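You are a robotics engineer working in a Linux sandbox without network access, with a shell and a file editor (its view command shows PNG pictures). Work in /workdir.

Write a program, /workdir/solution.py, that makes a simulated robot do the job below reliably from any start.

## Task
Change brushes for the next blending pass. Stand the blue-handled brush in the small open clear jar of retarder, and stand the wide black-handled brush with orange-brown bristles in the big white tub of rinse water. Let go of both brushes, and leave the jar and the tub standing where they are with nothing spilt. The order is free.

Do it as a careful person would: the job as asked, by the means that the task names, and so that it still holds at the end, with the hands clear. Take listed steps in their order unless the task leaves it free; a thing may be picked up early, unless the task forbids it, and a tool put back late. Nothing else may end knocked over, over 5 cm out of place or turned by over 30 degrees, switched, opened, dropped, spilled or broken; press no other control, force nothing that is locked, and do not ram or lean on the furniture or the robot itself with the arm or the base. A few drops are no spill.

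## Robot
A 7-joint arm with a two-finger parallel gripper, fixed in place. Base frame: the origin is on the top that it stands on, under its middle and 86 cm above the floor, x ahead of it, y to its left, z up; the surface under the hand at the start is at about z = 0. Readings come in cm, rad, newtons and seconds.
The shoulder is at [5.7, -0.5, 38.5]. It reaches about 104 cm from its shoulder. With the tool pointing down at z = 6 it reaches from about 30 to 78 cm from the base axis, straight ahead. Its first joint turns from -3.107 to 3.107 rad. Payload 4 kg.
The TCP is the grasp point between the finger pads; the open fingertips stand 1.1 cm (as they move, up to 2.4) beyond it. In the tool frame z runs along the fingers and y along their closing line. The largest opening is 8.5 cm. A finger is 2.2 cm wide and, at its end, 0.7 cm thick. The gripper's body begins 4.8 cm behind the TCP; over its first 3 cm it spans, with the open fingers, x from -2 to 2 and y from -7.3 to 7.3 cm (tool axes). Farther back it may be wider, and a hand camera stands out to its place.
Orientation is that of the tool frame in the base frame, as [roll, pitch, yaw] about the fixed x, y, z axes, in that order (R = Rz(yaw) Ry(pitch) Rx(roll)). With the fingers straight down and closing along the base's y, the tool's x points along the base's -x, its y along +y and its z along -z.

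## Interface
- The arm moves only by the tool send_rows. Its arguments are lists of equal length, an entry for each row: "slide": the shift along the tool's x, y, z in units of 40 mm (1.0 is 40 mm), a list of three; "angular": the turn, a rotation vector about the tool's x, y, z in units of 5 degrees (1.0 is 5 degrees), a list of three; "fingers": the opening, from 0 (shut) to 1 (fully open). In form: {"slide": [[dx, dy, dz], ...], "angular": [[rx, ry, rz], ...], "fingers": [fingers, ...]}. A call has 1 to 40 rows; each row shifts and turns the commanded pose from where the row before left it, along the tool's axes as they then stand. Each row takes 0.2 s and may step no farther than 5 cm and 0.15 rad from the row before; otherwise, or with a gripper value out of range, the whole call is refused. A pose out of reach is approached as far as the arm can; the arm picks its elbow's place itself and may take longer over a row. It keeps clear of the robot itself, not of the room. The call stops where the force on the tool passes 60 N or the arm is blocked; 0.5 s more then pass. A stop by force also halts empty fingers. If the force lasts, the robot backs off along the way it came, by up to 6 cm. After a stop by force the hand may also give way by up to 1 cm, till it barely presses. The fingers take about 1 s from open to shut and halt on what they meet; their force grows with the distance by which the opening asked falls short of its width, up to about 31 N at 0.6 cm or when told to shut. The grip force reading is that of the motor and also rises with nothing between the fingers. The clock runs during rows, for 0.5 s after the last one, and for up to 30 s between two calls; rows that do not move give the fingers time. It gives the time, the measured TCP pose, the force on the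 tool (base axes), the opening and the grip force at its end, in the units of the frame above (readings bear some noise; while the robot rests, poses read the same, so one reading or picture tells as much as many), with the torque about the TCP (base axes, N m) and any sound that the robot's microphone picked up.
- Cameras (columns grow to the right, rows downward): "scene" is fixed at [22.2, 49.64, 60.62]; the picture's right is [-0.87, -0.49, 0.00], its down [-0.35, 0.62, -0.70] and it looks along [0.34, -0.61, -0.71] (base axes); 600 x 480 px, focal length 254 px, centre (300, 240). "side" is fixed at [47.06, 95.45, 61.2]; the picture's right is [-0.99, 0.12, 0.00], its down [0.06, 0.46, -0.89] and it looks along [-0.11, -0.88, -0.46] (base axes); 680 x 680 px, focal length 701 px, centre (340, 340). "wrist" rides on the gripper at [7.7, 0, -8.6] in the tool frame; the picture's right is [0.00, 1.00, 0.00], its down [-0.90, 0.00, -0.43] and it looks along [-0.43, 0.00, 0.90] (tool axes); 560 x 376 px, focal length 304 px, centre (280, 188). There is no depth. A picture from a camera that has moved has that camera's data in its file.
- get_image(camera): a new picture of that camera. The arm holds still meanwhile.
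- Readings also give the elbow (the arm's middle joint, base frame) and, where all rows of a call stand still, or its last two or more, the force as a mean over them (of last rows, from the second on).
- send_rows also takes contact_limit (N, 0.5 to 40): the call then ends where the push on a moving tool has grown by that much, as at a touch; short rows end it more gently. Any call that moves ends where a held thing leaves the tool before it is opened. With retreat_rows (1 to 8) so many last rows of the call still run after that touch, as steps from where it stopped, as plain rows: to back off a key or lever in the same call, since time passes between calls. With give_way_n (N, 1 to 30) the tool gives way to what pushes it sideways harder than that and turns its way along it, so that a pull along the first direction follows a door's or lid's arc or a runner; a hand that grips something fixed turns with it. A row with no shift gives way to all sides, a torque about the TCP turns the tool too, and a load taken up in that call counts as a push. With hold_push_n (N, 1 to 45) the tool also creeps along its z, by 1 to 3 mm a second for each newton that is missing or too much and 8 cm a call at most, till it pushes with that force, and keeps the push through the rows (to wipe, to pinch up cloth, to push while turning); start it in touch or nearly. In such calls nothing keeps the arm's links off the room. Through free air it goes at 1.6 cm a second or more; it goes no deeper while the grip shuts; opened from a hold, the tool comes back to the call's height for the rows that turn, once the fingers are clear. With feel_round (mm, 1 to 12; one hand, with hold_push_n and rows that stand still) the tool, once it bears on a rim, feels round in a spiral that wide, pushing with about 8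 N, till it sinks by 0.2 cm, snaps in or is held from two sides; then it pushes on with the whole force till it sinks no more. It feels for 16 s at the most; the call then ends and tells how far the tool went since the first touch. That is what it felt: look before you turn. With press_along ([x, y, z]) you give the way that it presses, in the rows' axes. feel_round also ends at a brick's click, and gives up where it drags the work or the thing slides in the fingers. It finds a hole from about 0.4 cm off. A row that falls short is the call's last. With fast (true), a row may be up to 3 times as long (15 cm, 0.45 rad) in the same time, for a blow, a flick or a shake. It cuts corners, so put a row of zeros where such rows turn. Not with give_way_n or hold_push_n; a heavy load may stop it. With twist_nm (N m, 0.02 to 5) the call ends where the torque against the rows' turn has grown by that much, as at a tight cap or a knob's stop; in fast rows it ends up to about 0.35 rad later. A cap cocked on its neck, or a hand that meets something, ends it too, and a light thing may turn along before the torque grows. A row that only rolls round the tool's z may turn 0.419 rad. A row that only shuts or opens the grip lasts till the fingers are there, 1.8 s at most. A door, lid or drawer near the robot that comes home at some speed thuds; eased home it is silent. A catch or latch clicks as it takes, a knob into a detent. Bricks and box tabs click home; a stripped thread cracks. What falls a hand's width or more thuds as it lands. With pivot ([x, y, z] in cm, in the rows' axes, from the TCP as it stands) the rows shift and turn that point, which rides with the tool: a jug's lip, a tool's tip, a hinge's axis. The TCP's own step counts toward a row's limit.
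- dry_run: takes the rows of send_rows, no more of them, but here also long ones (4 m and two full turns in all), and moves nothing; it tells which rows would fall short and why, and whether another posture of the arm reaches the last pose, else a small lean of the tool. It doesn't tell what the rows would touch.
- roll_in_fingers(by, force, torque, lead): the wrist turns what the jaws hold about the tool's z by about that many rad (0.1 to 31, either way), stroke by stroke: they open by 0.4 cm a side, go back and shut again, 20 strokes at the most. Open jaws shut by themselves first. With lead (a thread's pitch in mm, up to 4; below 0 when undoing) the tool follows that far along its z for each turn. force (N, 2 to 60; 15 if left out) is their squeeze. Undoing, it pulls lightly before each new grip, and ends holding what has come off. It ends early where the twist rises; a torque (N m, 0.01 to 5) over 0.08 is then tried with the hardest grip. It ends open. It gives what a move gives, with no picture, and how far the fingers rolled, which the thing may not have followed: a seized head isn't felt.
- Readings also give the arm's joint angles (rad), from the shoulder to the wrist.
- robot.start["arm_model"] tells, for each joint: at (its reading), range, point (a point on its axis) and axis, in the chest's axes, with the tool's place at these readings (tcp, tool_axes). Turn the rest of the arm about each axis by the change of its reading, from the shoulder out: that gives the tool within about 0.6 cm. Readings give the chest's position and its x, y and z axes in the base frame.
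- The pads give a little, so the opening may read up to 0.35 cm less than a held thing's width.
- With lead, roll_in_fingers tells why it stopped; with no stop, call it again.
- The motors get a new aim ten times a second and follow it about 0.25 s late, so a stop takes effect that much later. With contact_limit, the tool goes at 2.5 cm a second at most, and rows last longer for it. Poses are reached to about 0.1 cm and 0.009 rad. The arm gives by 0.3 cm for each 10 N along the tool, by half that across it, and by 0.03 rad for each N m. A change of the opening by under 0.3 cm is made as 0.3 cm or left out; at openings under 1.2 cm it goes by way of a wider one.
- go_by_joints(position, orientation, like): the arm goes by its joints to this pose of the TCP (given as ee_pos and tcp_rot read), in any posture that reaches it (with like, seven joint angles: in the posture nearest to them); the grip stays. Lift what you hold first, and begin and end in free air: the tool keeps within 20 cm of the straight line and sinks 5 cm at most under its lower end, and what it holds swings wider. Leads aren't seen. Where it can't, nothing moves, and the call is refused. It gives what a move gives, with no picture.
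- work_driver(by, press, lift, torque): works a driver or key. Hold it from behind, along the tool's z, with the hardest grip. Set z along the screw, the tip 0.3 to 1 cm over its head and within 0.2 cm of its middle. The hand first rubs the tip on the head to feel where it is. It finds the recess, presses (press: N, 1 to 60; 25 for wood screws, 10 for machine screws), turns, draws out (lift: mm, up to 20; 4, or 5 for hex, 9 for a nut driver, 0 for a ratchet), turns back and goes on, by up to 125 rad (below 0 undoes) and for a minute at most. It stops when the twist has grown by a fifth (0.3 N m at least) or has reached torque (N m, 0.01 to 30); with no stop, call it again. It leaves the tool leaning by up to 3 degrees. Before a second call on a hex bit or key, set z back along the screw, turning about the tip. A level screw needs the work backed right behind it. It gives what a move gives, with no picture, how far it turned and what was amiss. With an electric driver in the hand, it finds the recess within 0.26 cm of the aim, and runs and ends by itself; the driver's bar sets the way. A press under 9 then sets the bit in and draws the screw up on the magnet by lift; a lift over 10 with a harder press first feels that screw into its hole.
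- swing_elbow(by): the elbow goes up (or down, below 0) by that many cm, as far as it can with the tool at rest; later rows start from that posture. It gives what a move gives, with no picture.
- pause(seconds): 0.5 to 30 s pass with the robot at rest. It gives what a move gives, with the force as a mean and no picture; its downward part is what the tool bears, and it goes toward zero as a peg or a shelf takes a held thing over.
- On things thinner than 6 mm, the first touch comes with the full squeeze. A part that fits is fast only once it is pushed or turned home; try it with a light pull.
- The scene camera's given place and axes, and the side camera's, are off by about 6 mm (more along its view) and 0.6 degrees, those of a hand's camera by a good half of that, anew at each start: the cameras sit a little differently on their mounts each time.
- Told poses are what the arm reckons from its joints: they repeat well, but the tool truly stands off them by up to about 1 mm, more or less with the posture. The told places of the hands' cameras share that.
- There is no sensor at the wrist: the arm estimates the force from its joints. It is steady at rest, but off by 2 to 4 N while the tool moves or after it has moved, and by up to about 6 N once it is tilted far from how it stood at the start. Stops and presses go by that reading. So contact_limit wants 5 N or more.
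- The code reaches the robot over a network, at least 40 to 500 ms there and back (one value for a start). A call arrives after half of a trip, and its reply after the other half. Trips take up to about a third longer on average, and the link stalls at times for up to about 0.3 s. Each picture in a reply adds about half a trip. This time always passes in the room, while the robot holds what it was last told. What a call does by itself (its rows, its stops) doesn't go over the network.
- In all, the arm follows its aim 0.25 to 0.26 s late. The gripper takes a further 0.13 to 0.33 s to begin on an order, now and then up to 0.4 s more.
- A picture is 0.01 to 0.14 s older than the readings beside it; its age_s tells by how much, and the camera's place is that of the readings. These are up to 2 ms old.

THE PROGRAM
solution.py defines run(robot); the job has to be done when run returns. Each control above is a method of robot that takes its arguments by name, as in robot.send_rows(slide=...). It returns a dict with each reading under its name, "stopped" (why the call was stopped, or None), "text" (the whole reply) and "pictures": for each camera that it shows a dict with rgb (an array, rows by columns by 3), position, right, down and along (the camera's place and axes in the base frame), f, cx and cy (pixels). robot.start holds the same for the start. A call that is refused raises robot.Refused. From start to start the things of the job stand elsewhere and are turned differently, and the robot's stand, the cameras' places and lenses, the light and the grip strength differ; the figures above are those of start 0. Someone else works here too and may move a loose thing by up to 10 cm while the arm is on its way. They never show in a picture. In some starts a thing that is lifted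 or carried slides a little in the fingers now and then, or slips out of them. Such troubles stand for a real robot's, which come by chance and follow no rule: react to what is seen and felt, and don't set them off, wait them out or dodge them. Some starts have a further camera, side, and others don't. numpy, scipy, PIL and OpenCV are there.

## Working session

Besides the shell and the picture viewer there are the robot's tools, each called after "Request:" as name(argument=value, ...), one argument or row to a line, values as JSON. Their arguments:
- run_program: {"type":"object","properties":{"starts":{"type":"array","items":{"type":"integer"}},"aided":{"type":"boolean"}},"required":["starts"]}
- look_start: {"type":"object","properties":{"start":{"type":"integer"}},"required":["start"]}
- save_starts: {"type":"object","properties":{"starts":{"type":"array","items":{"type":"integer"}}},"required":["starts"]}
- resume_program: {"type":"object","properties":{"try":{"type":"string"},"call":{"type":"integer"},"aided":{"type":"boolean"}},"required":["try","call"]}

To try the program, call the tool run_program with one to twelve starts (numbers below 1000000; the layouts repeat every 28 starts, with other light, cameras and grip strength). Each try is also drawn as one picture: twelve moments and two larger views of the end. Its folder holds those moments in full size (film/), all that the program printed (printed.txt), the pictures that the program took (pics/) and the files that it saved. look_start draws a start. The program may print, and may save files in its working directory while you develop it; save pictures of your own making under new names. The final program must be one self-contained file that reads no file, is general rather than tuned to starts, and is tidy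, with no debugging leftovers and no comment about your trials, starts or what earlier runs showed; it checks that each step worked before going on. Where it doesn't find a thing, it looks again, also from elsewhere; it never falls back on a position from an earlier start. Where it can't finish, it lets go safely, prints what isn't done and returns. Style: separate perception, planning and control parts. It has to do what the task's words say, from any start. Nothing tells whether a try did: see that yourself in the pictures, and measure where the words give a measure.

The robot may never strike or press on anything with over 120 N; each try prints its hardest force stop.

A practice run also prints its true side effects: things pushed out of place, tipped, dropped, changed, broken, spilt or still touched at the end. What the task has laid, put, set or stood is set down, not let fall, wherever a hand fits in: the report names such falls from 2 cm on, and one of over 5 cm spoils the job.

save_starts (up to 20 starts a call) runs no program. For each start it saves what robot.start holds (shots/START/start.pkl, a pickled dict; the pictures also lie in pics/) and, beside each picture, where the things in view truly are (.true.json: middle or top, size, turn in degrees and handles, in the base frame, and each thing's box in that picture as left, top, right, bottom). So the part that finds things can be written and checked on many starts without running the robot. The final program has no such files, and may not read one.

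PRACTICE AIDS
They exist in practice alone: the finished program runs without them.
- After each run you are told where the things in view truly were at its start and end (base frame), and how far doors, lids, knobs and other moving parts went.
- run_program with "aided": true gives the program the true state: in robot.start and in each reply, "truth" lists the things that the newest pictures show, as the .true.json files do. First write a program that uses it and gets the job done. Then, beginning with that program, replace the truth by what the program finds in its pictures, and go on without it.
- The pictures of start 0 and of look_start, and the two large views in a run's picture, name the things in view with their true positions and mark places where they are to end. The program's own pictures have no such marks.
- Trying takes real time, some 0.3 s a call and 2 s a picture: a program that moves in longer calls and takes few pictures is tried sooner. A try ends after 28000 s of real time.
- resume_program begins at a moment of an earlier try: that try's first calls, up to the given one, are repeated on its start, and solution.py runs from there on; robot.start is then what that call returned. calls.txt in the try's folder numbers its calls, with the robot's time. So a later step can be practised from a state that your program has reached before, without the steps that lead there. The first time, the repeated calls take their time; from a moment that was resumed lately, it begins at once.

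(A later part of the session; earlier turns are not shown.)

View /workdir/v/a.png

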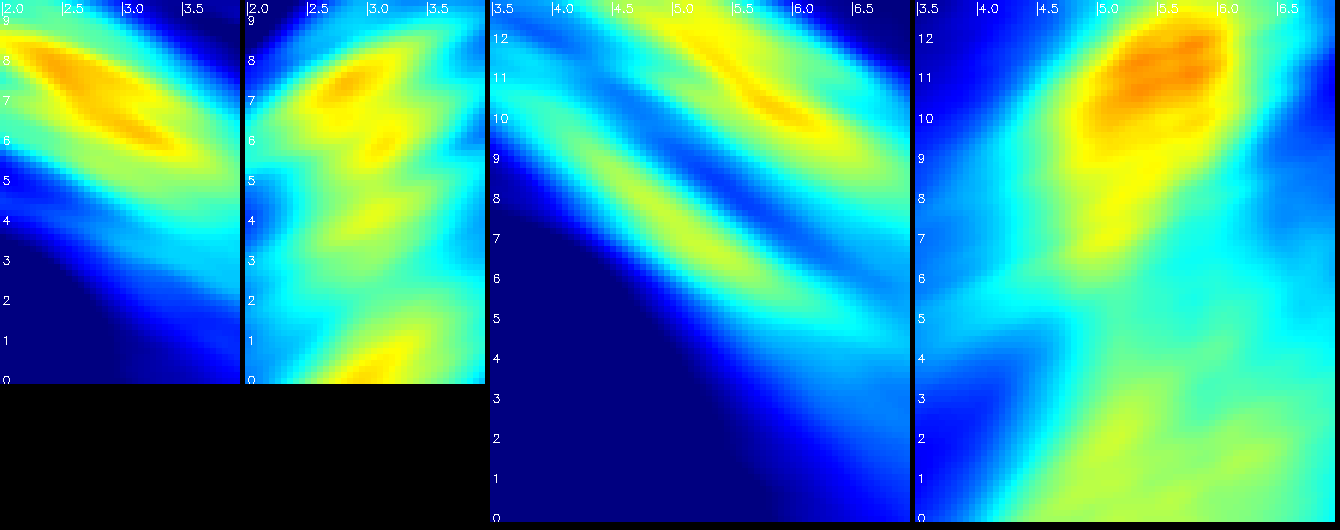

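View /workdir/v/b.png

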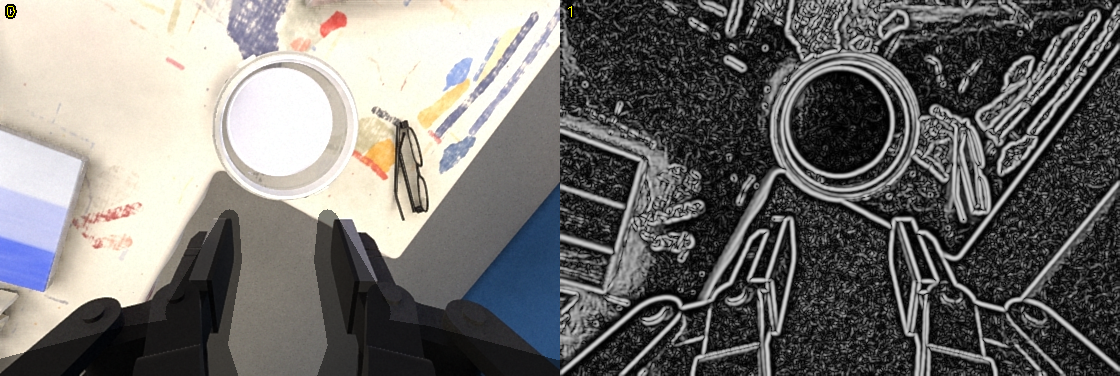

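```bash
cd /workdir && ls -la . src runs && cat src/a_head.py src/b_view.py src/b_stub.py
```

```text
.:
total 108
drwxr-xr-x  8 agent agent  4096 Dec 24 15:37 .
drwxr-xr-x 22 root  root   4096 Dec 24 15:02 ..
-rw-r--r--  1 agent agent  1294 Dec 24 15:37 data.py
-rw-r--r--  1 agent agent   791 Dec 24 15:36 drops.py
-rw-r--r--  1 agent agent   972 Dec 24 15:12 geo.py
-rw-r--r--  1 agent agent   725 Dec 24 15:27 logs.py
-rw-r--r--  1 agent agent   842 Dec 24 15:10 mont.py
-rw-r--r--  1 agent agent   431 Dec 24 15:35 notes.py
drwxr-xr-x  2 agent agent  4096 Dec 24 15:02 pics
-rw-r--r--  1 agent agent  1705 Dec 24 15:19 plantest.py
-rw-r--r--  1 agent agent  1793 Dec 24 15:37 rings.py
drwxr-xr-x 10 agent agent  4096 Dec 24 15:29 runs
drwxr-xr-x 42 agent agent  4096 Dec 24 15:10 shots
-rw-r--r--  1 agent agent 39904 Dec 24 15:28 solution.py
drwxr-xr-x  2 agent agent  4096 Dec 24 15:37 src
drwxr-xr-x  3 agent agent  4096 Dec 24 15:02 start0
-rw-r--r--  1 agent agent   673 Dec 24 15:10 tab.py
drwxr-xr-x  2 agent agent  4096 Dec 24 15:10 v

runs:
total 40
drwxr-xr-x 10 agent agent 4096 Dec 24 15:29 .
drwxr-xr-x  8 agent agent 4096 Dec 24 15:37 ..
drwxr-xr-x  4 agent agent 4096 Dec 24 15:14 003_start0
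drwxr-xr-x  4 agent agent 4096 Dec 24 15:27 004_start0
drwxr-xr-x  4 agent agent 4096 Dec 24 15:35 005_start1
drwxr-xr-x  4 agent agent 4096 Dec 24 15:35 005_start11
drwxr-xr-x  4 agent agent 4096 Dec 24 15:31 005_start13
drwxr-xr-x  4 agent agent 4096 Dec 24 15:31 005_start2
drwxr-xr-x  4 agent agent 4096 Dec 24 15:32 005_start27
drwxr-xr-x  4 agent agent 4096 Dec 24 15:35 005_start7

src:
total 64
drwxr-xr-x 2 agent agent  4096 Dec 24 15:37 .
drwxr-xr-x 8 agent agent  4096 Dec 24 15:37 ..
-rw-r--r-- 1 agent agent  4775 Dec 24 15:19 a_head.py
-rw-r--r-- 1 agent agent  1606 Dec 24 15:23 b_stub.py
-rw-r--r-- 1 agent agent  3998 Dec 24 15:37 b_view.py
-rw-r--r-- 1 agent agent 21688 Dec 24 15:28 c_plan.py
-rw-r--r-- 1 agent agent 10260 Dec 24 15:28 d_control.py
-rw-r--r-- 1 agent agent  1575 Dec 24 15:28 z_log.py
"""Stand the wide brush in the rinse tub and the blue brush in the retarder jar.

A brush is pinched by its handle with the hand leaning over the tail, so that the hand can
later hold it upright, bristles down, and the wrist camera keeps the head in view.  A brush
that lies badly for this grasp is first laid down again on a free spot.

Lengths are in cm and angles in rad.  Poses are 4 x 4 matrices in the base frame.
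"""
from dataclasses import dataclass
from itertools import product

import cv2
import numpy as np
from scipy.sparse.csgraph import dijkstra
from scipy.spatial.transform import Rotation

# ======================================================================================
# Geometry
# ======================================================================================

UP = np.array([0.0, 0.0, 1.0])


def turn(axis, angle):
    """Poses turned by `angle` (any shape) about the axis "x", "y" or "z"."""
    i, j = {"x": (1, 2), "y": (2, 0), "z": (0, 1)}[axis]
    pose = np.tile(np.eye(4), np.shape(angle) + (1, 1))
    pose[..., i, i] = pose[..., j, j] = np.cos(angle)
    pose[..., j, i] = np.sin(angle)
    pose[..., i, j] = -np.sin(angle)
    return pose


def shift(x=0.0, y=0.0, z=0.0):
    """Poses shifted by x, y and z (any shapes that broadcast)."""
    offset = np.stack(np.broadcast_arrays(x, y, z), axis=-1)
    pose = np.tile(np.eye(4), offset.shape[:-1] + (1, 1))
    pose[..., :3, 3] = offset
    return pose


def invert(pose):
    return np.linalg.inv(pose)


def apply(pose, points):
    """Points (n, 3) carried by poses (..., 4, 4); gives (..., n, 3)."""
    return points @ np.swapaxes(pose[..., :3, :3], -1, -2) + pose[..., None, :3, 3]


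def gap(first, second):
    """Distance and angle between two poses."""
    step = invert(first) @ second
    return np.linalg.norm(step[:3, 3]), Rotation.from_matrix(step[:3, :3]).magnitude()


def between(first, second, count):
    """`count` even steps on the straight way from one pose to another, the last included."""
    share = np.arange(1, count + 1)[:, None] / count
    rotvec = Rotation.from_matrix(first[:3, :3].T @ second[:3, :3]).as_rotvec()
    poses = shift(*(first[:3, 3] + share * (second[:3, 3] - first[:3, 3])).T)
    poses[:, :3, :3] = first[:3, :3] @ Rotation.from_rotvec(share * rotvec).as_matrix()
    return poses


def combinations(*values):
    """Every combination of the given values, as one flat array for each argument."""
    return [grid.ravel() for grid in np.meshgrid(*values, indexing="ij")]


def heading(vector):
    return np.arctan2(vector[..., 1], vector[..., 0])


# ======================================================================================
# The things of the job
# ======================================================================================

@dataclass(frozen=True)
class Brush:
    """A flat brush.  Its frame has x toward the bristles and z square to the flat side."""
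    name: str
    outline: tuple          # (x, half width) from the tail to the tip
    ferrule: float          # x where the metal begins
    bristles: float         # x where the bristles begin
    grip: float             # x where the fingers pinch
    handle_colour: str
    bristle_colour: str

    @property
    def tail(self):
        return self.outline[0][0]

    @property
    def tip(self):
        return self.outline[-1][0]

    def half_width(self, x):
        return np.interp(x, *np.transpose(self.outline))


@dataclass(frozen=True)
class Vessel:
    """An open, round vessel that stands on the table."""
    name: str
    height: float
    radius: float           # at its widest
    mouth: float            # inner radius at the rim
    floor: float            # height of the inner bottom
    floor_radius: float


HALF_THICKNESS = 0.6        # of both handles
WIDE_BRUSH = Brush(
    "wide brush", ((-9.8, 0.3), (-4.0, 0.65), (0.5, 0.8), (4.3, 0.65), (6.2, 1.45),
                   (8.3, 2.4), (9.8, 2.5), (13.2, 2.6)), 6.2, 9.8, -0.7, "black", "orange")
BLUE_BRUSH = Brush(
    "blue brush", ((-9.4, 0.25), (-3.5, 0.58), (0.5, 0.7), (4.5, 0.55), (6.3, 0.62),
                   (8.2, 1.2), (9.4, 1.25), (11.9, 1.3)), 6.3, 9.4, 0.3, "navy", "lilac")
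TUB = Vessel("rinse tub", 11.9, 6.2, 5.3, 0.3, 4.4)
JAR = Vessel("retarder jar", 8.2, 3.4, 2.6, 0.7, 2.9)
STEPS = ((WIDE_BRUSH, TUB), (BLUE_BRUSH, JAR))

# The wrist camera in the tool frame, with x to the picture's right, y down and z ahead.
CAMERA = shift(7.7, 0.0, -8.6) @ turn("y", -0.4455) @ turn("z", np.pi / 2)
FULL_OPENING = 8.5
WORK_OPENING = 4.0
FINGER_REACH = 2.35         # of the nearly shut fingertips beyond the TCP
FINGER_HALF_WIDTH = 1.1


class Setback(Exception):
    """A step did not work out; the job looks again and goes on from what it finds."""


# ======================================================================================
# Perception
# ======================================================================================

def ramp(value, zero, one):
    """0 at `zero`, 1 at `one`, straight between them and level outside."""
    return np.clip((value - zero) / (one - zero), 0, 1)


def blur(image, sigma):
    return cv2.GaussianBlur(image, (0, 0), sigma)


def disc(radius):
    return cv2.getStructuringElement(cv2.MORPH_ELLIPSE, (2 * radius + 1, 2 * radius + 1))


class View:
    """A wrist picture with its geometry, its edge directions and its colour classes."""

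    def __init__(self, picture, tool, opening):
        self.tool = tool
        self.position = np.array(picture["position"])
        self.axes = np.array([picture["right"], picture["down"], picture["along"]])
        self.focal = picture["f"]
        self.centre = np.array([picture["cx"], picture["cy"]]) - 0.5
        rgb = picture["rgb"].astype(np.float32)
        self.seen = np.ones(rgb.shape[:2], np.float32)
        for side in (-1, 1):
            half = opening / 2
            finger = [(1.1, half, FINGER_REACH), (-1.1, half, FINGER_REACH),
                      (-1.1, half + 1.0, FINGER_REACH), (-1.1, half + 1.7, -0.5), (-2, half, -4)]
            links = [(-1.1, half + 0.3, -1), (-1.5, half + 3.2, -1.2), (0, 9, -4), (-4, 9, -7),
                     (-4, 0, -7), (-4, 0, -5)]
            for part in (finger, links):
                self.hide(apply(tool, np.array(part) * (1, side, 1)), 9)
        smooth = blur(rgb, 0.8)
        pale = smooth.min(axis=2)
        brightest = pale > np.percentile(pale[self.seen > 0], 85) - 1
        self.white = np.median(smooth[brightest], axis=0)
        self.colour = smooth / self.white
        self.edges = self.edge_field(self.colour)

    @staticmethod
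    def edge_field(colour):
        """Edge normals as doubled-angle vectors, scaled by the contrast round about."""
        dx = cv2.Sobel(colour, cv2.CV_32F, 1, 0, scale=1 / 8)
        dy = cv2.Sobel(colour, cv2.CV_32F, 0, 1, scale=1 / 8)
        xx, yy, xy = (blur(part.mean(axis=2), 0.7) for part in (dx * dx, dy * dy, dx * dy))
        energy = xx + yy
        scale = np.sqrt((energy + 2e-5) * (0.5 * energy + blur(energy, 2.5) + 2e-5))
        return np.dstack([(xx - yy) / scale, 2 * xy / scale])

    def project(self, points):
        local = (points - self.position) @ self.axes.T
        return self.centre + self.focal * local[..., :2] / np.maximum(local[..., 2:], 0.5)

    def at_height(self, pixels, height):
        """Where the rays through pixels meet a level plane; NaN where they don't."""
        rays = np.insert((pixels - self.centre) / self.focal, 2, 1, axis=-1) @ self.axes
        length = np.where(rays[..., 2:] < -0.2, (height - self.position[2]) / rays[..., 2:], np.nan)
        return self.position + length * rays

    def hide(self, points, margin):
        """Leaves out the part of the picture that a body with these corners covers."""
        hull = cv2.convexHull(self.project(points).astype(np.int32))
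        cv2.fillConvexPoly(self.seen, hull, 0)
        cv2.polylines(self.seen, [hull], True, 0, 2 * margin)

    @staticmethod
    def sample(image, pixels):
        """The image's values at pixels (rows, columns, 2); 0 outside it."""
        parts = np.array_split(pixels.astype(np.float32), 1 + len(pixels) // 30000)
        return np.concatenate([cv2.remap(image, part, None, cv2.INTER_LINEAR) for part in parts])

    def edge_match(self, points, ahead):
        """How well edges run from `points` toward `ahead`, and whether the points are seen."""
        pixels = self.project(points)
        way = self.project(ahead) - pixels
        u, v = way[..., 0], way[..., 1]
        field, seen = self.sample(self.edges, pixels), self.sample(self.seen, pixels)
        match = (field[..., 0] * (v * v - u * u) - 2 * field[..., 1] * u * v) / (u * u + v * v + 1e-9)
        return match * seen, seen


NAMES={WIDE_BRUSH:'wide flat brush',BLUE_BRUSH:'blue flat brush',TUB:'rinse water tub',JAR:'drying retarder jar'}
TRUTH={}
class View:
    def __init__(s,pic,tool,opening,tag,load):
        s.tool=tool;LOG[-1].update(tag=tag,tool=tool,opening=opening,load=load and (load.brush.name,load.pose))
class TableMap:
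    def __init__(s,v): pass
    def crowding(s,b,sp):
        P=apply(sp,brush_balls(b)[::4,:3]);c=np.zeros(len(sp))
        for n,t in TRUTH.items():
            if 'brush' in n and NAMES[b] in n or 'bristles' in n: continue
            c[np.linalg.norm(P[...,:2]-t['centre'][:2],axis=-1).min(1)<(13 if 'canvas' in n or 'wrapper' in n or 'brush' in n else 9)]=np.inf
        return c+0.05*np.linalg.norm(sp[:,:2,3]-np.array(TRUTH['cobalt blue paint tube']['centre'][:2]),axis=-1)
def true_pose(T,name):
    t=T[name];c=np.array(t['centre']);b=T.get(name+' bristles')
    if t['tilt']<2 or b is None or not b.get('fresh',1): return shift(*c)@turn('z',np.radians(t['yaw']))
    x=np.array(b['pivot'])-c;x/=np.linalg.norm(x);y=np.array(b['axis']);y=y-x*(x@y);y/=np.linalg.norm(y)
    P=shift(*c);P[:3,:3]=np.stack([x,y,np.cross(x,y)],1);return P
def find_brush(v,b):
    t=TRUTH[NAMES[b]];return shift(*t['centre'][:2],.6)@turn('z',np.radians(t['yaw']))
def find_vessel(v,b): return shift(*TRUTH[NAMES[b]]['centre'][:2])
def find_held(v,load):
    T={t['name']:t for t in LOG[-1]['truth']};n=NAMES[load.brush]
    if n not in T or n+' bristles' not in T: print('no truth',n in T);return load.pose
    P=invert(v.tool)@true_pose(T,n)
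    return P if P[:3,1]@load.pose[:3,1]>0 else P@turn('x',np.pi)
```

```bash
cd /workdir && cat src/c_plan.py
```

```text
# ======================================================================================
# Planning
# ======================================================================================

LOW_CLUTTER = 3.6           # paint tubes, rags and canvases are no higher than this
TALL_CLUTTER = 11.0         # bottles are no higher than this
TRAVEL_HEIGHT = 14.5        # of fingertips and bristles where a free move begins or ends
SWIVELS = np.radians(np.arange(-80, 81, 10))

# Balls (x, y, z, radius) that cover the hand in the tool frame.
FINGER_BALLS = np.array([(0, side * y, z, radius) for side in (-1, 1)
                         for y, z, radius in ((2.2, 1.3, 1.1), (2.5, -0.8, 1.3), (3.4, -3.2, 2.1))])
HAND_BALLS = np.array([
    (0, -4.3, -6.0, 2.2), (0, 4.3, -6.0, 2.2), (0, -4.3, -8.3, 2.2), (0, 4.3, -8.3, 2.2),
    (0, 0, -7.0, 2.6), (0, 0, -12.0, 4.2), (0, 0, -17.0, 4.2), (0, 0, -22.0, 4.2),
    (0, 0, -27.0, 5.0), (0, 0, -31.0, 5.5), (-3.8, 0, -9.4, 2.4), (8.2, 0, -9.6, 2.3),
    (5.8, -3.0, -15.0, 2.3), (5.8, 3.0, -15.0, 2.3)])

# The robot's own stand: a box (low corner, high corner) and posts (x, y, radius, top).
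PLATE = np.array([(-9.5, -14.5, 6.0), (12.5, 22.0, 10.3)])
STAND_POSTS = ((0.0, 0.0, 11.5, 7.0), (6.0, 0.0, 6.0, 44.0), (-6.0, 16.0, 4.5, 120.0))


class Arm:
    """Kinematics of the arm: a ball shoulder, an elbow and a ball wrist."""

    def __init__(self, start):
        model = start["arm_model"]
        point = np.array(model["point"]) + start["chest position"]
        tcp = np.array(model["tcp"]) + start["chest position"]
        self.shoulder = np.array([*point[0, :2], point[1, 2]])
        self.upper = np.linalg.norm(point[3] - point[1])
        self.fore = np.linalg.norm(point[5] - point[3])
        self.hand = np.linalg.norm(tcp - point[5])
        self.low, self.high = np.transpose(model["range"])

    def forward(self, q):
        """Elbow point, wrist point and tool pose for joint angles (..., 7)."""
        q = np.moveaxis(q, -1, 0)
        elbow = shift(*self.shoulder) @ turn("z", q[0]) @ turn("y", q[1]) @ shift(z=self.upper)
        wrist = elbow @ turn("z", -q[2]) @ turn("y", q[3]) @ shift(z=self.fore)
        tool = wrist @ turn("z", -q[4]) @ turn("y", q[5]) @ turn("z", np.pi - q[6])
        return elbow[..., :3, 3], wrist[..., :3, 3], tool @ shift(z=self.hand)

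    def inverse(self, tool):
        """Joint angles (..., postures, 7) for tool poses (..., 4, 4); NaN out of reach."""
        tool = tool[..., None, :, :]
        reach = tool[..., :3, 3] - self.hand * tool[..., :3, 2] - self.shoulder
        span = np.linalg.norm(reach, axis=-1, keepdims=True)
        along = reach / span
        upward = UP - along[..., 2:] * along
        upward /= np.linalg.norm(upward, axis=-1, keepdims=True) + 1e-9
        outward = (np.cos(SWIVELS)[:, None] * upward
                   + np.sin(SWIVELS)[:, None] * np.cross(along, upward))
        cosine = (self.upper ** 2 + span ** 2 - self.fore ** 2) / (2 * self.upper * span)
        cosine = np.where(cosine < 1, cosine, np.nan)
        upper = cosine * along + np.sqrt(1 - cosine ** 2) * outward
        fore = (reach - self.upper * upper) / self.fore
        postures = []
        for side in (1, -1):
            q1, q2 = heading(side * upper), side * np.arccos(np.clip(upper[..., 2], -1, 1))
            frame = turn("z", q1) @ turn("y", q2)
            local = np.einsum("...ji,...j->...i", frame[..., :3, :3], fore)
            q3, q4 = -heading(local), np.arccos(np.clip(local[..., 2], -1, 1))
            frame = frame @ turn("z", -q3) @ turn("y", q4)
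            rest = np.swapaxes(frame[..., :3, :3], -1, -2) @ tool[..., :3, :3]
            for flip in (1, -1):
                q5 = -heading(flip * rest[..., :, 2])
                q6 = flip * np.arccos(np.clip(rest[..., 2, 2], -1, 1))
                q7 = heading(flip * rest[..., 2, :])
                postures.append(np.stack([q1, q2, q3, q4, q5, q6, q7], axis=-1))
        return np.concatenate(postures, axis=-2)

    def margin(self, q):
        """How far the joints are from the nearest end of their ranges."""
        return np.minimum(q - self.low, self.high - q).min(axis=-1)

    def strain(self, q):
        """A cost that grows near the joints' ends and near a stretched wrist."""
        ends = np.exp(-np.minimum(q - self.low, self.high - q) / 0.2).sum(axis=-1)
        return 4 * ends + 3 * np.exp(-np.abs(q[..., 5]) / 0.2) + 0.3 * np.abs(q[..., 2])


def brush_balls(brush):
    """Balls that cover a brush, in its own frame."""
    x = np.linspace(brush.tail, brush.tip - HALF_THICKNESS, 12)
    y = np.maximum(brush.half_width(x) - HALF_THICKNESS, 0)
    return np.array([(a, side * b, 0, HALF_THICKNESS) for a, b in zip(x, y) for side in (-1, 1)])


@dataclass
class Load:
    """A brush in the fingers, with its pose in the tool frame."""
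    brush: Brush
    pose: np.ndarray

    def balls(self):
        balls = brush_balls(self.brush)
        return np.column_stack([apply(self.pose, balls[:, :3]), balls[:, 3]])

    def head_in_view(self):
        """Whether the wrist camera sees the root of the bristles above the fingers."""
        _, down, ahead, _ = invert(CAMERA) @ self.pose @ (self.brush.bristles, 0, 0, 1)
        return -0.6 < down / ahead < 0


class Planner:
    """Chooses grasps, ways to stand a brush, viewpoints and routes among known obstacles."""

    def __init__(self, arm, places, filled):
        self.arm = arm
        self.places = places        # thing -> pose, shared with the job
        self.filled = filled        # vessels with a brush standing in them
        self.random = np.random.default_rng(0)

    # ---- clearances ----

    def clearance(self, centres, radii, skip=None):
        """Least distance of balls (..., n) from the stand and from the vessels but `skip`."""
        posts = list(STAND_POSTS)
        for brush, vessel in STEPS:
            if vessel in self.places and vessel is not skip:
                x, y = self.places[vessel][:2, 3]
                posts.append((x, y, vessel.radius, vessel.height))
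                if vessel in self.filled:
                    posts.append((x, y, vessel.radius + 7, brush.tip - brush.tail + 1))
        outside = np.maximum(PLATE[0] - centres, centres - PLATE[1])
        distance = np.linalg.norm(np.maximum(outside, 0), axis=-1)
        for x, y, radius, top in posts:
            aside = np.hypot(centres[..., 0] - x, centres[..., 1] - y) - radius
            above = centres[..., 2] - top
            distance = np.minimum(distance, np.hypot(np.maximum(aside, 0), np.maximum(above, 0)))
        return (distance - radii).min(axis=-1)

    def room(self, tool, balls, floor, skip=None):
        """Clearance of balls that ride on tool poses, with clutter up to the height `floor`."""
        centres = apply(tool, balls[:, :3])
        return np.minimum(self.clearance(centres, balls[:, 3], skip),
                          (centres[..., 2] - balls[:, 3]).min(axis=-1) - floor)

    def arm_room(self, q):
        """Clearance of the upper arm and the forearm."""
        elbow, wrist, _ = self.arm.forward(q)
        links = [self.arm.shoulder + share * (elbow - self.arm.shoulder) for share in (0.5, 0.75)]
        links += [elbow + share * (wrist - elbow) for share in (0.0, 0.25, 0.5, 0.75)]
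        centres = np.stack(links, axis=-2)
        return np.minimum(self.clearance(centres, 6.0), centres[..., 2].min(axis=-1) - 18)

    def travel_room(self, tool, load):
        balls = [FINGER_BALLS, HAND_BALLS] + ([load.balls()] if load else [])
        return self.room(tool, np.vstack(balls), TALL_CLUTTER)

    # ---- postures ----

    def postures(self, strokes, costs):
        """The ways to run through strokes (n, poses, 4, 4) without a change of posture.

        Gives each way's stroke number, its cost, and its joint angles (ways, poses, 7).
        """
        usable = np.flatnonzero(np.isfinite(costs))
        q = np.swapaxes(self.arm.inverse(strokes[usable]), 1, 2)
        jump = np.abs(np.diff(q, axis=2)).max(axis=(2, 3), initial=0)
        stroke, posture = np.nonzero((self.arm.margin(q).min(axis=2) > 0.08) & (jump < 1.2))
        q, jump, stroke = q[stroke, posture], jump[stroke, posture], usable[stroke]
        cost = costs[stroke] + self.arm.strain(q).max(axis=1) + 2 * jump ** 2
        clear = self.arm_room(q[:, [0, -1]]).min(axis=1) > 1.5
        return stroke[clear], cost[clear], q[clear]

    def best_way(self, strokes, costs, joints):
        """The cheapest stroke and the posture to begin it in, counting the way from `joints`."""
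        stroke, cost, q = self.postures(strokes, costs)
        if not len(stroke):
            return None
        best = np.argmin(cost + 0.6 * np.linalg.norm(q[:, 0] - joints, axis=-1))
        return strokes[stroke[best]], q[best, 0]

    # ---- grasps ----

    @staticmethod
    def grasp_in_brush(station, tilt, side):
        """Tool poses in a lying brush's frame, the fingers' lowest corner just over the table.

        A positive `tilt` leans the hand over the tail; `side` 1 has the camera toward the
        bristles and -1 toward the tail.
        """
        corner = -np.sign(tilt) * side * FINGER_HALF_WIDTH
        return (shift(station, 0, 0.2 - HALF_THICKNESS) @ turn("y", -tilt) @ turn("x", np.pi)
                @ turn("z", np.where(side > 0, 0, np.pi)) @ shift(-corner, 0, -FINGER_REACH))

    @staticmethod
    def pick_strokes(grasps):
        """For each grasp: the poses to look from, to check from, to grasp and to lift to."""
        near = shift(z=1.5) @ grasps @ shift(z=-3)
        back = np.where(grasps[..., 2, 0] > 0.4, 9.0, 17.0)
        rise = np.maximum(TRAVEL_HEIGHT + back * grasps[..., 2, 2], 0)
        look = shift(z=rise) @ grasps @ shift(z=-back)
        return np.stack([look, near, grasps, shift(z=TRAVEL_HEIGHT) @ grasps], axis=-3)

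    def pick_costs(self, strokes):
        """A cost for the closeness of obstacles on pick strokes; infinite where they hit."""
        poses = np.concatenate([strokes, (strokes[:, :-1] + strokes[:, 1:]) / 2], axis=1)
        room = self.room(poses, np.vstack([FINGER_BALLS, HAND_BALLS]), -np.inf).min(axis=1)
        return np.where(room > 0.8, 6 * np.exp(-room / 1.5), np.inf)

    def plan_pick(self, brush, vessel, table, joints):
        """A pick stroke and its posture: for standing the brush, else for laying it anew."""
        tilt, slide = combinations(np.radians([45, 40, 35]), [0.0, -1.0, 1.0])
        grasps = self.grasp_in_brush(brush.grip + slide, tilt, np.ones_like(tilt))
        liking = 10 * (tilt[0] - tilt) + 1.2 * np.abs(slide)
        way = self.best_pick(brush, grasps, liking, joints,
                             lambda load: self.stand_strokes(load, vessel))
        if way:
            return way
        tilt, side, station = combinations(np.radians(np.arange(-45, 46, 7.5)), [1, -1],
                                           [2.0, -0.5, -3.0])
        grasps = self.grasp_in_brush(station, tilt, side)
        liking = 1.5 * np.abs(tilt) + 0.6 * np.abs(station - 2.0) + 0.5 * (side < 0)
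        liking[self.room(self.places[brush] @ grasps, HAND_BALLS, LOW_CLUTTER) < 0] = np.inf
        spots = self.free_spots(brush, table)
        return self.best_pick(brush, grasps, liking, joints,
                              lambda load: self.lay_strokes(load, *spots))

    def best_pick(self, brush, grasps, liking, joints, onward_strokes):
        """The best of some grasps, counting the strokes that are to follow with the brush."""
        place = self.places[brush]
        strokes = self.pick_strokes(place @ grasps)
        liking = liking + self.pick_costs(strokes)
        outward = place[:2, 3] - self.arm.shoulder[:2]
        if self.room(shift(z=7) @ place, brush_balls(brush), 0) < 1.5 and np.hypot(*outward) < 35:
            strokes[:, 3, :2, 3] += 14 * outward / np.hypot(*outward)
        stroke, cost, q = self.postures(strokes, liking)
        cost += 0.2 * np.linalg.norm(q[:, 0] - joints, axis=-1)
        total = np.full(len(cost), np.inf)
        for number in dict.fromkeys(stroke[np.argsort(cost)]):
            mine = stroke == number
            if cost[mine].min() > (total - 4).min():
                break
            _, onward, goals = self.postures(*onward_strokes(Load(brush, invert(grasps[number]))))
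            way = np.linalg.norm(q[mine, None, -1] - goals[:, 0], axis=-1)
            total[mine] = cost[mine] + (onward + way).min(axis=1, initial=np.inf)
        if not np.isfinite(total).any():
            return None
        return strokes[stroke[total.argmin()]], q[total.argmin(), 0]

    # ---- laying a brush down ----

    def wrist_span(self, tools):
        wrists = tools[..., :3, 3] - self.arm.hand * tools[..., :3, 2]
        return np.linalg.norm(wrists - self.arm.shoulder, axis=-1)

    def free_spots(self, brush, table):
        """Free places on the table where the brush would lie well for standing it, and costs."""
        old = self.places[brush][:2, 3]
        steps = np.arange(-45, 46, 2.5)
        x, y, yaw = combinations(old[0] + steps, old[1] + steps, np.radians(np.arange(0, 360, 15)))
        spots = shift(x, y, HALF_THICKNESS) @ turn("z", yaw)
        span = self.wrist_span(spots @ self.grasp_in_brush(brush.grip, np.radians(45), 1))
        spots = spots[(span > 32) & (span < 66)]
        costs = 0.06 * np.linalg.norm(spots[:, :2, 3] - old, axis=-1) + table.crowding(brush, spots)
        order = np.argsort(costs)[:min(4000, np.isfinite(costs).sum())]
        clear = order[self.room(spots[order], brush_balls(brush), -np.inf) > 5]
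        return spots[clear], costs[clear]

    def lay_strokes(self, load, spots, costs):
        """Strokes (over a spot, on it, and away in two steps) and costs for a held brush."""
        span = self.wrist_span(spots @ invert(load.pose))
        chosen = np.flatnonzero((span > 29) & (span < 69))[:120]
        spots, costs = spots[chosen], costs[chosen]
        again = self.pick_strokes(spots @ self.grasp_in_brush(load.brush.grip, np.radians(45), 1))
        spot, cost, _ = self.postures(again, costs + 2 * self.pick_costs(again))
        costs = np.full(len(spots), np.inf)
        np.minimum.at(costs, spot, cost)
        strokes = self.pick_strokes(spots @ invert(load.pose))[:, ::-1]
        return strokes, costs + self.pick_costs(strokes)

    def plan_lay(self, load, table, joints):
        return self.best_way(*self.lay_strokes(load, *self.free_spots(load.brush, table)), joints)

    # ---- standing a brush ----

    def stand_strokes(self, load, vessel):
        """Strokes and costs for standing a held brush in a vessel.

        A stroke's poses: to look from, high over the mouth, just over it, with the head
        through it, with the bristles on the bottom, and away.  A positive lean takes the
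        handle toward the rim on the far side from the hand.
        """
        brush, centre = load.brush, self.places[vessel]
        outward = heading(centre[:3, 3] - self.arm.shoulder)
        swing, lean, side = combinations(np.radians(np.arange(-100, 101, 10)),
                                         np.radians([18, 12, 6, 0, -6, -12, -18]), [-1, 1])
        frame = centre @ turn("z", outward + swing)
        depth = vessel.height - vessel.floor
        play = np.sqrt((vessel.floor_radius - 0.9) ** 2 - brush.half_width(brush.tip) ** 2)
        foot = np.clip(-0.5 * depth * np.tan(lean), -play, play)

        def holding(ahead, aside, height, slant):
            return (frame @ shift(ahead, aside, height) @ turn("z", np.pi)
                    @ turn("y", np.pi / 2 - slant) @ shift(-brush.tip) @ invert(load.pose))

        entry = np.minimum(lean, 0.4 * lean)
        down = holding(foot, 0, vessel.floor, lean)
        away = shift(z=3) @ down @ shift(z=-9)
        strokes = np.stack([
            holding(-11 - vessel.radius / 2, side * (vessel.radius + 5), TRAVEL_HEIGHT + 1, entry),
            holding(-vessel.radius - 1, 0, max(TALL_CLUTTER + 0.5, vessel.height + 1.5), entry),
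            holding(0, 0, vessel.height + 1.5, entry),
            holding(foot / 2, 0, vessel.floor + depth / 2, (entry + lean) / 2), down, away], axis=1)
        room = np.minimum(self.room(strokes, HAND_BALLS, LOW_CLUTTER + 2).min(axis=1),
                          self.travel_room(strokes[:, 0], load))
        rim_gap = vessel.mouth - HALF_THICKNESS - np.abs(foot + depth * np.tan(lean))
        low = np.maximum(-self.room(down, HAND_BALLS, TALL_CLUTTER + 0.5, vessel), 0)
        costs = 0.5 * rim_gap + 1.5 * (lean <= 0) + 1.0 * low + 6 * np.exp(-room / 1.5)
        fingers_out = self.room(down, FINGER_BALLS, vessel.height, vessel) > 0
        sound = (room > 0.8) & (rim_gap > 0.7) & fingers_out & load.head_in_view()
        return strokes, np.where(sound, costs, np.inf)

    def plan_stand(self, load, vessel, joints):
        return self.best_way(*self.stand_strokes(load, vessel), joints)

    # ---- viewpoints ----

    def survey_views(self, bearings):
        """Tool poses that look straight down on a ring round the robot."""
        ring = shift(*self.arm.shoulder[:2]) @ turn("z", np.asarray(bearings))
        return ring @ shift(52, 0, 56) @ turn("x", np.pi) @ invert(CAMERA)

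    def plan_view(self, point, distance, load, joints, bearing=None):
        """A posture that shows `point` above the fingers, from `bearing` if that is given."""
        around, slant, roll = combinations(np.radians(np.arange(0, 360, 30)),
                                           np.radians([10, 25, 40, 52]),
                                           np.radians(np.arange(0, 360, 45)))
        aside = 0.4 if load else 0.0
        tools = (shift(*point) @ turn("z", around) @ turn("y", slant) @ shift(z=distance)
                 @ turn("x", np.pi) @ turn("z", roll) @ turn("y", aside) @ turn("x", -0.2)
                 @ invert(CAMERA))
        costs = 3 * slant
        if bearing is not None:
            costs = 4 * np.abs(slant - 0.5) - 4 * np.cos(around - bearing)
        costs[self.travel_room(tools, load) < 2] = np.inf
        way = self.best_way(tools[:, None], costs, joints)
        return way and way[1]

    # ---- routes ----

    def route(self, start, goal, load):
        """Postures that lead from `start` to `goal` by straight moves of the joints.

        A held brush stays low and near the straight line as far as that can be done.
        """
        for slack in (6, 10, 18, 45) if load else (25, 60):
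            nodes = np.vstack([start, goal])
            fits = self.route_test(nodes, load, slack)
            if self.link_is_free(start, goal, fits):
                return [goal]
            vias = self.via_postures(nodes, slack)
            nodes = np.vstack([nodes, vias[fits(vias)][:250]])
            lengths = np.linalg.norm(nodes[:, None] - nodes, axis=-1)
            lengths = lengths + 0.1 * lengths ** 2 + 0.6
            free = set()
            for _ in range(300):
                _, before = dijkstra(lengths, indices=1, return_predecessors=True)
                if before[0] < 0:
                    break
                path = [0]
                while path[-1] != 1:
                    path.append(before[path[-1]])
                for a, b in zip(path, path[1:]):
                    if (a, b) not in free and not self.link_is_free(nodes[a], nodes[b], fits):
                        lengths[a, b] = lengths[b, a] = 0
                        break
                    free.add((a, b))
                else:
                    return list(nodes[path[1:]])
        raise Setback("no free route was found")

    def route_test(self, ends, load, slack):
        """A test for postures: clear of everything and within `slack` of the straight line."""
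        tools = self.arm.forward(ends)[2]
        first, last = tools[:, :3, 3]
        need = min(2.0, self.travel_room(tools, load).min() - 0.3, self.arm_room(ends).min() - 0.3)

        def fits(q):
            tool = self.arm.forward(q)[2]
            way, offset = last - first, tool[:, :3, 3] - first
            share = np.clip(offset @ way / (way @ way + 1e-9), 0, 1)
            stray = np.linalg.norm((offset - share[:, None] * way) * (1, 1, 0.6), axis=-1)
            room = np.minimum(self.travel_room(tool, load), self.arm_room(q))
            return (stray < slack) & (room > need) & (tool[:, 2, 2] < 0.1)
        return fits

    def link_is_free(self, first, last, fits):
        q = np.linspace(first, last, 3 + int(np.abs(last - first).max() / 0.04))
        points = self.arm.forward(q)[2][:, :3, 3]
        sag = points[[0, -1], 2].min() - points[:, 2].min()
        bow = np.linalg.norm(points - np.linspace(points[0], points[-1], len(q)), axis=-1).max()
        return sag < 3.5 and bow < 16 and fits(q).all()

    def via_postures(self, ends, slack, count=700):
        """Random postures between two others, with the tool near the straight line."""
        share = self.random.uniform(-0.1, 1.1, (count, 1)).clip(0, 1)
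        spread = self.random.uniform(0, 1, (count, 1))
        q = ends[0] + share * (ends[1] - ends[0]) + self.random.normal(0, 0.5, (count, 7)) * spread
        first, last = self.arm.forward(ends)[2][:, :3, 3]
        offset = self.random.normal(0, min(slack, 25) / 2, (count, 3))
        offset[:, 2] = np.abs(offset[:, 2]) + 3
        tools = self.arm.forward(q)[2]
        tools[:, :3, 3] = first + share * (last - first) + offset
        options = self.arm.inverse(tools)
        distance = np.linalg.norm(options - q[:, None], axis=-1)
        distance[~(self.arm.margin(options) > 0.1)] = np.inf
        return options[np.arange(count), distance.argmin(axis=1)][np.isfinite(distance.min(axis=1))]
```

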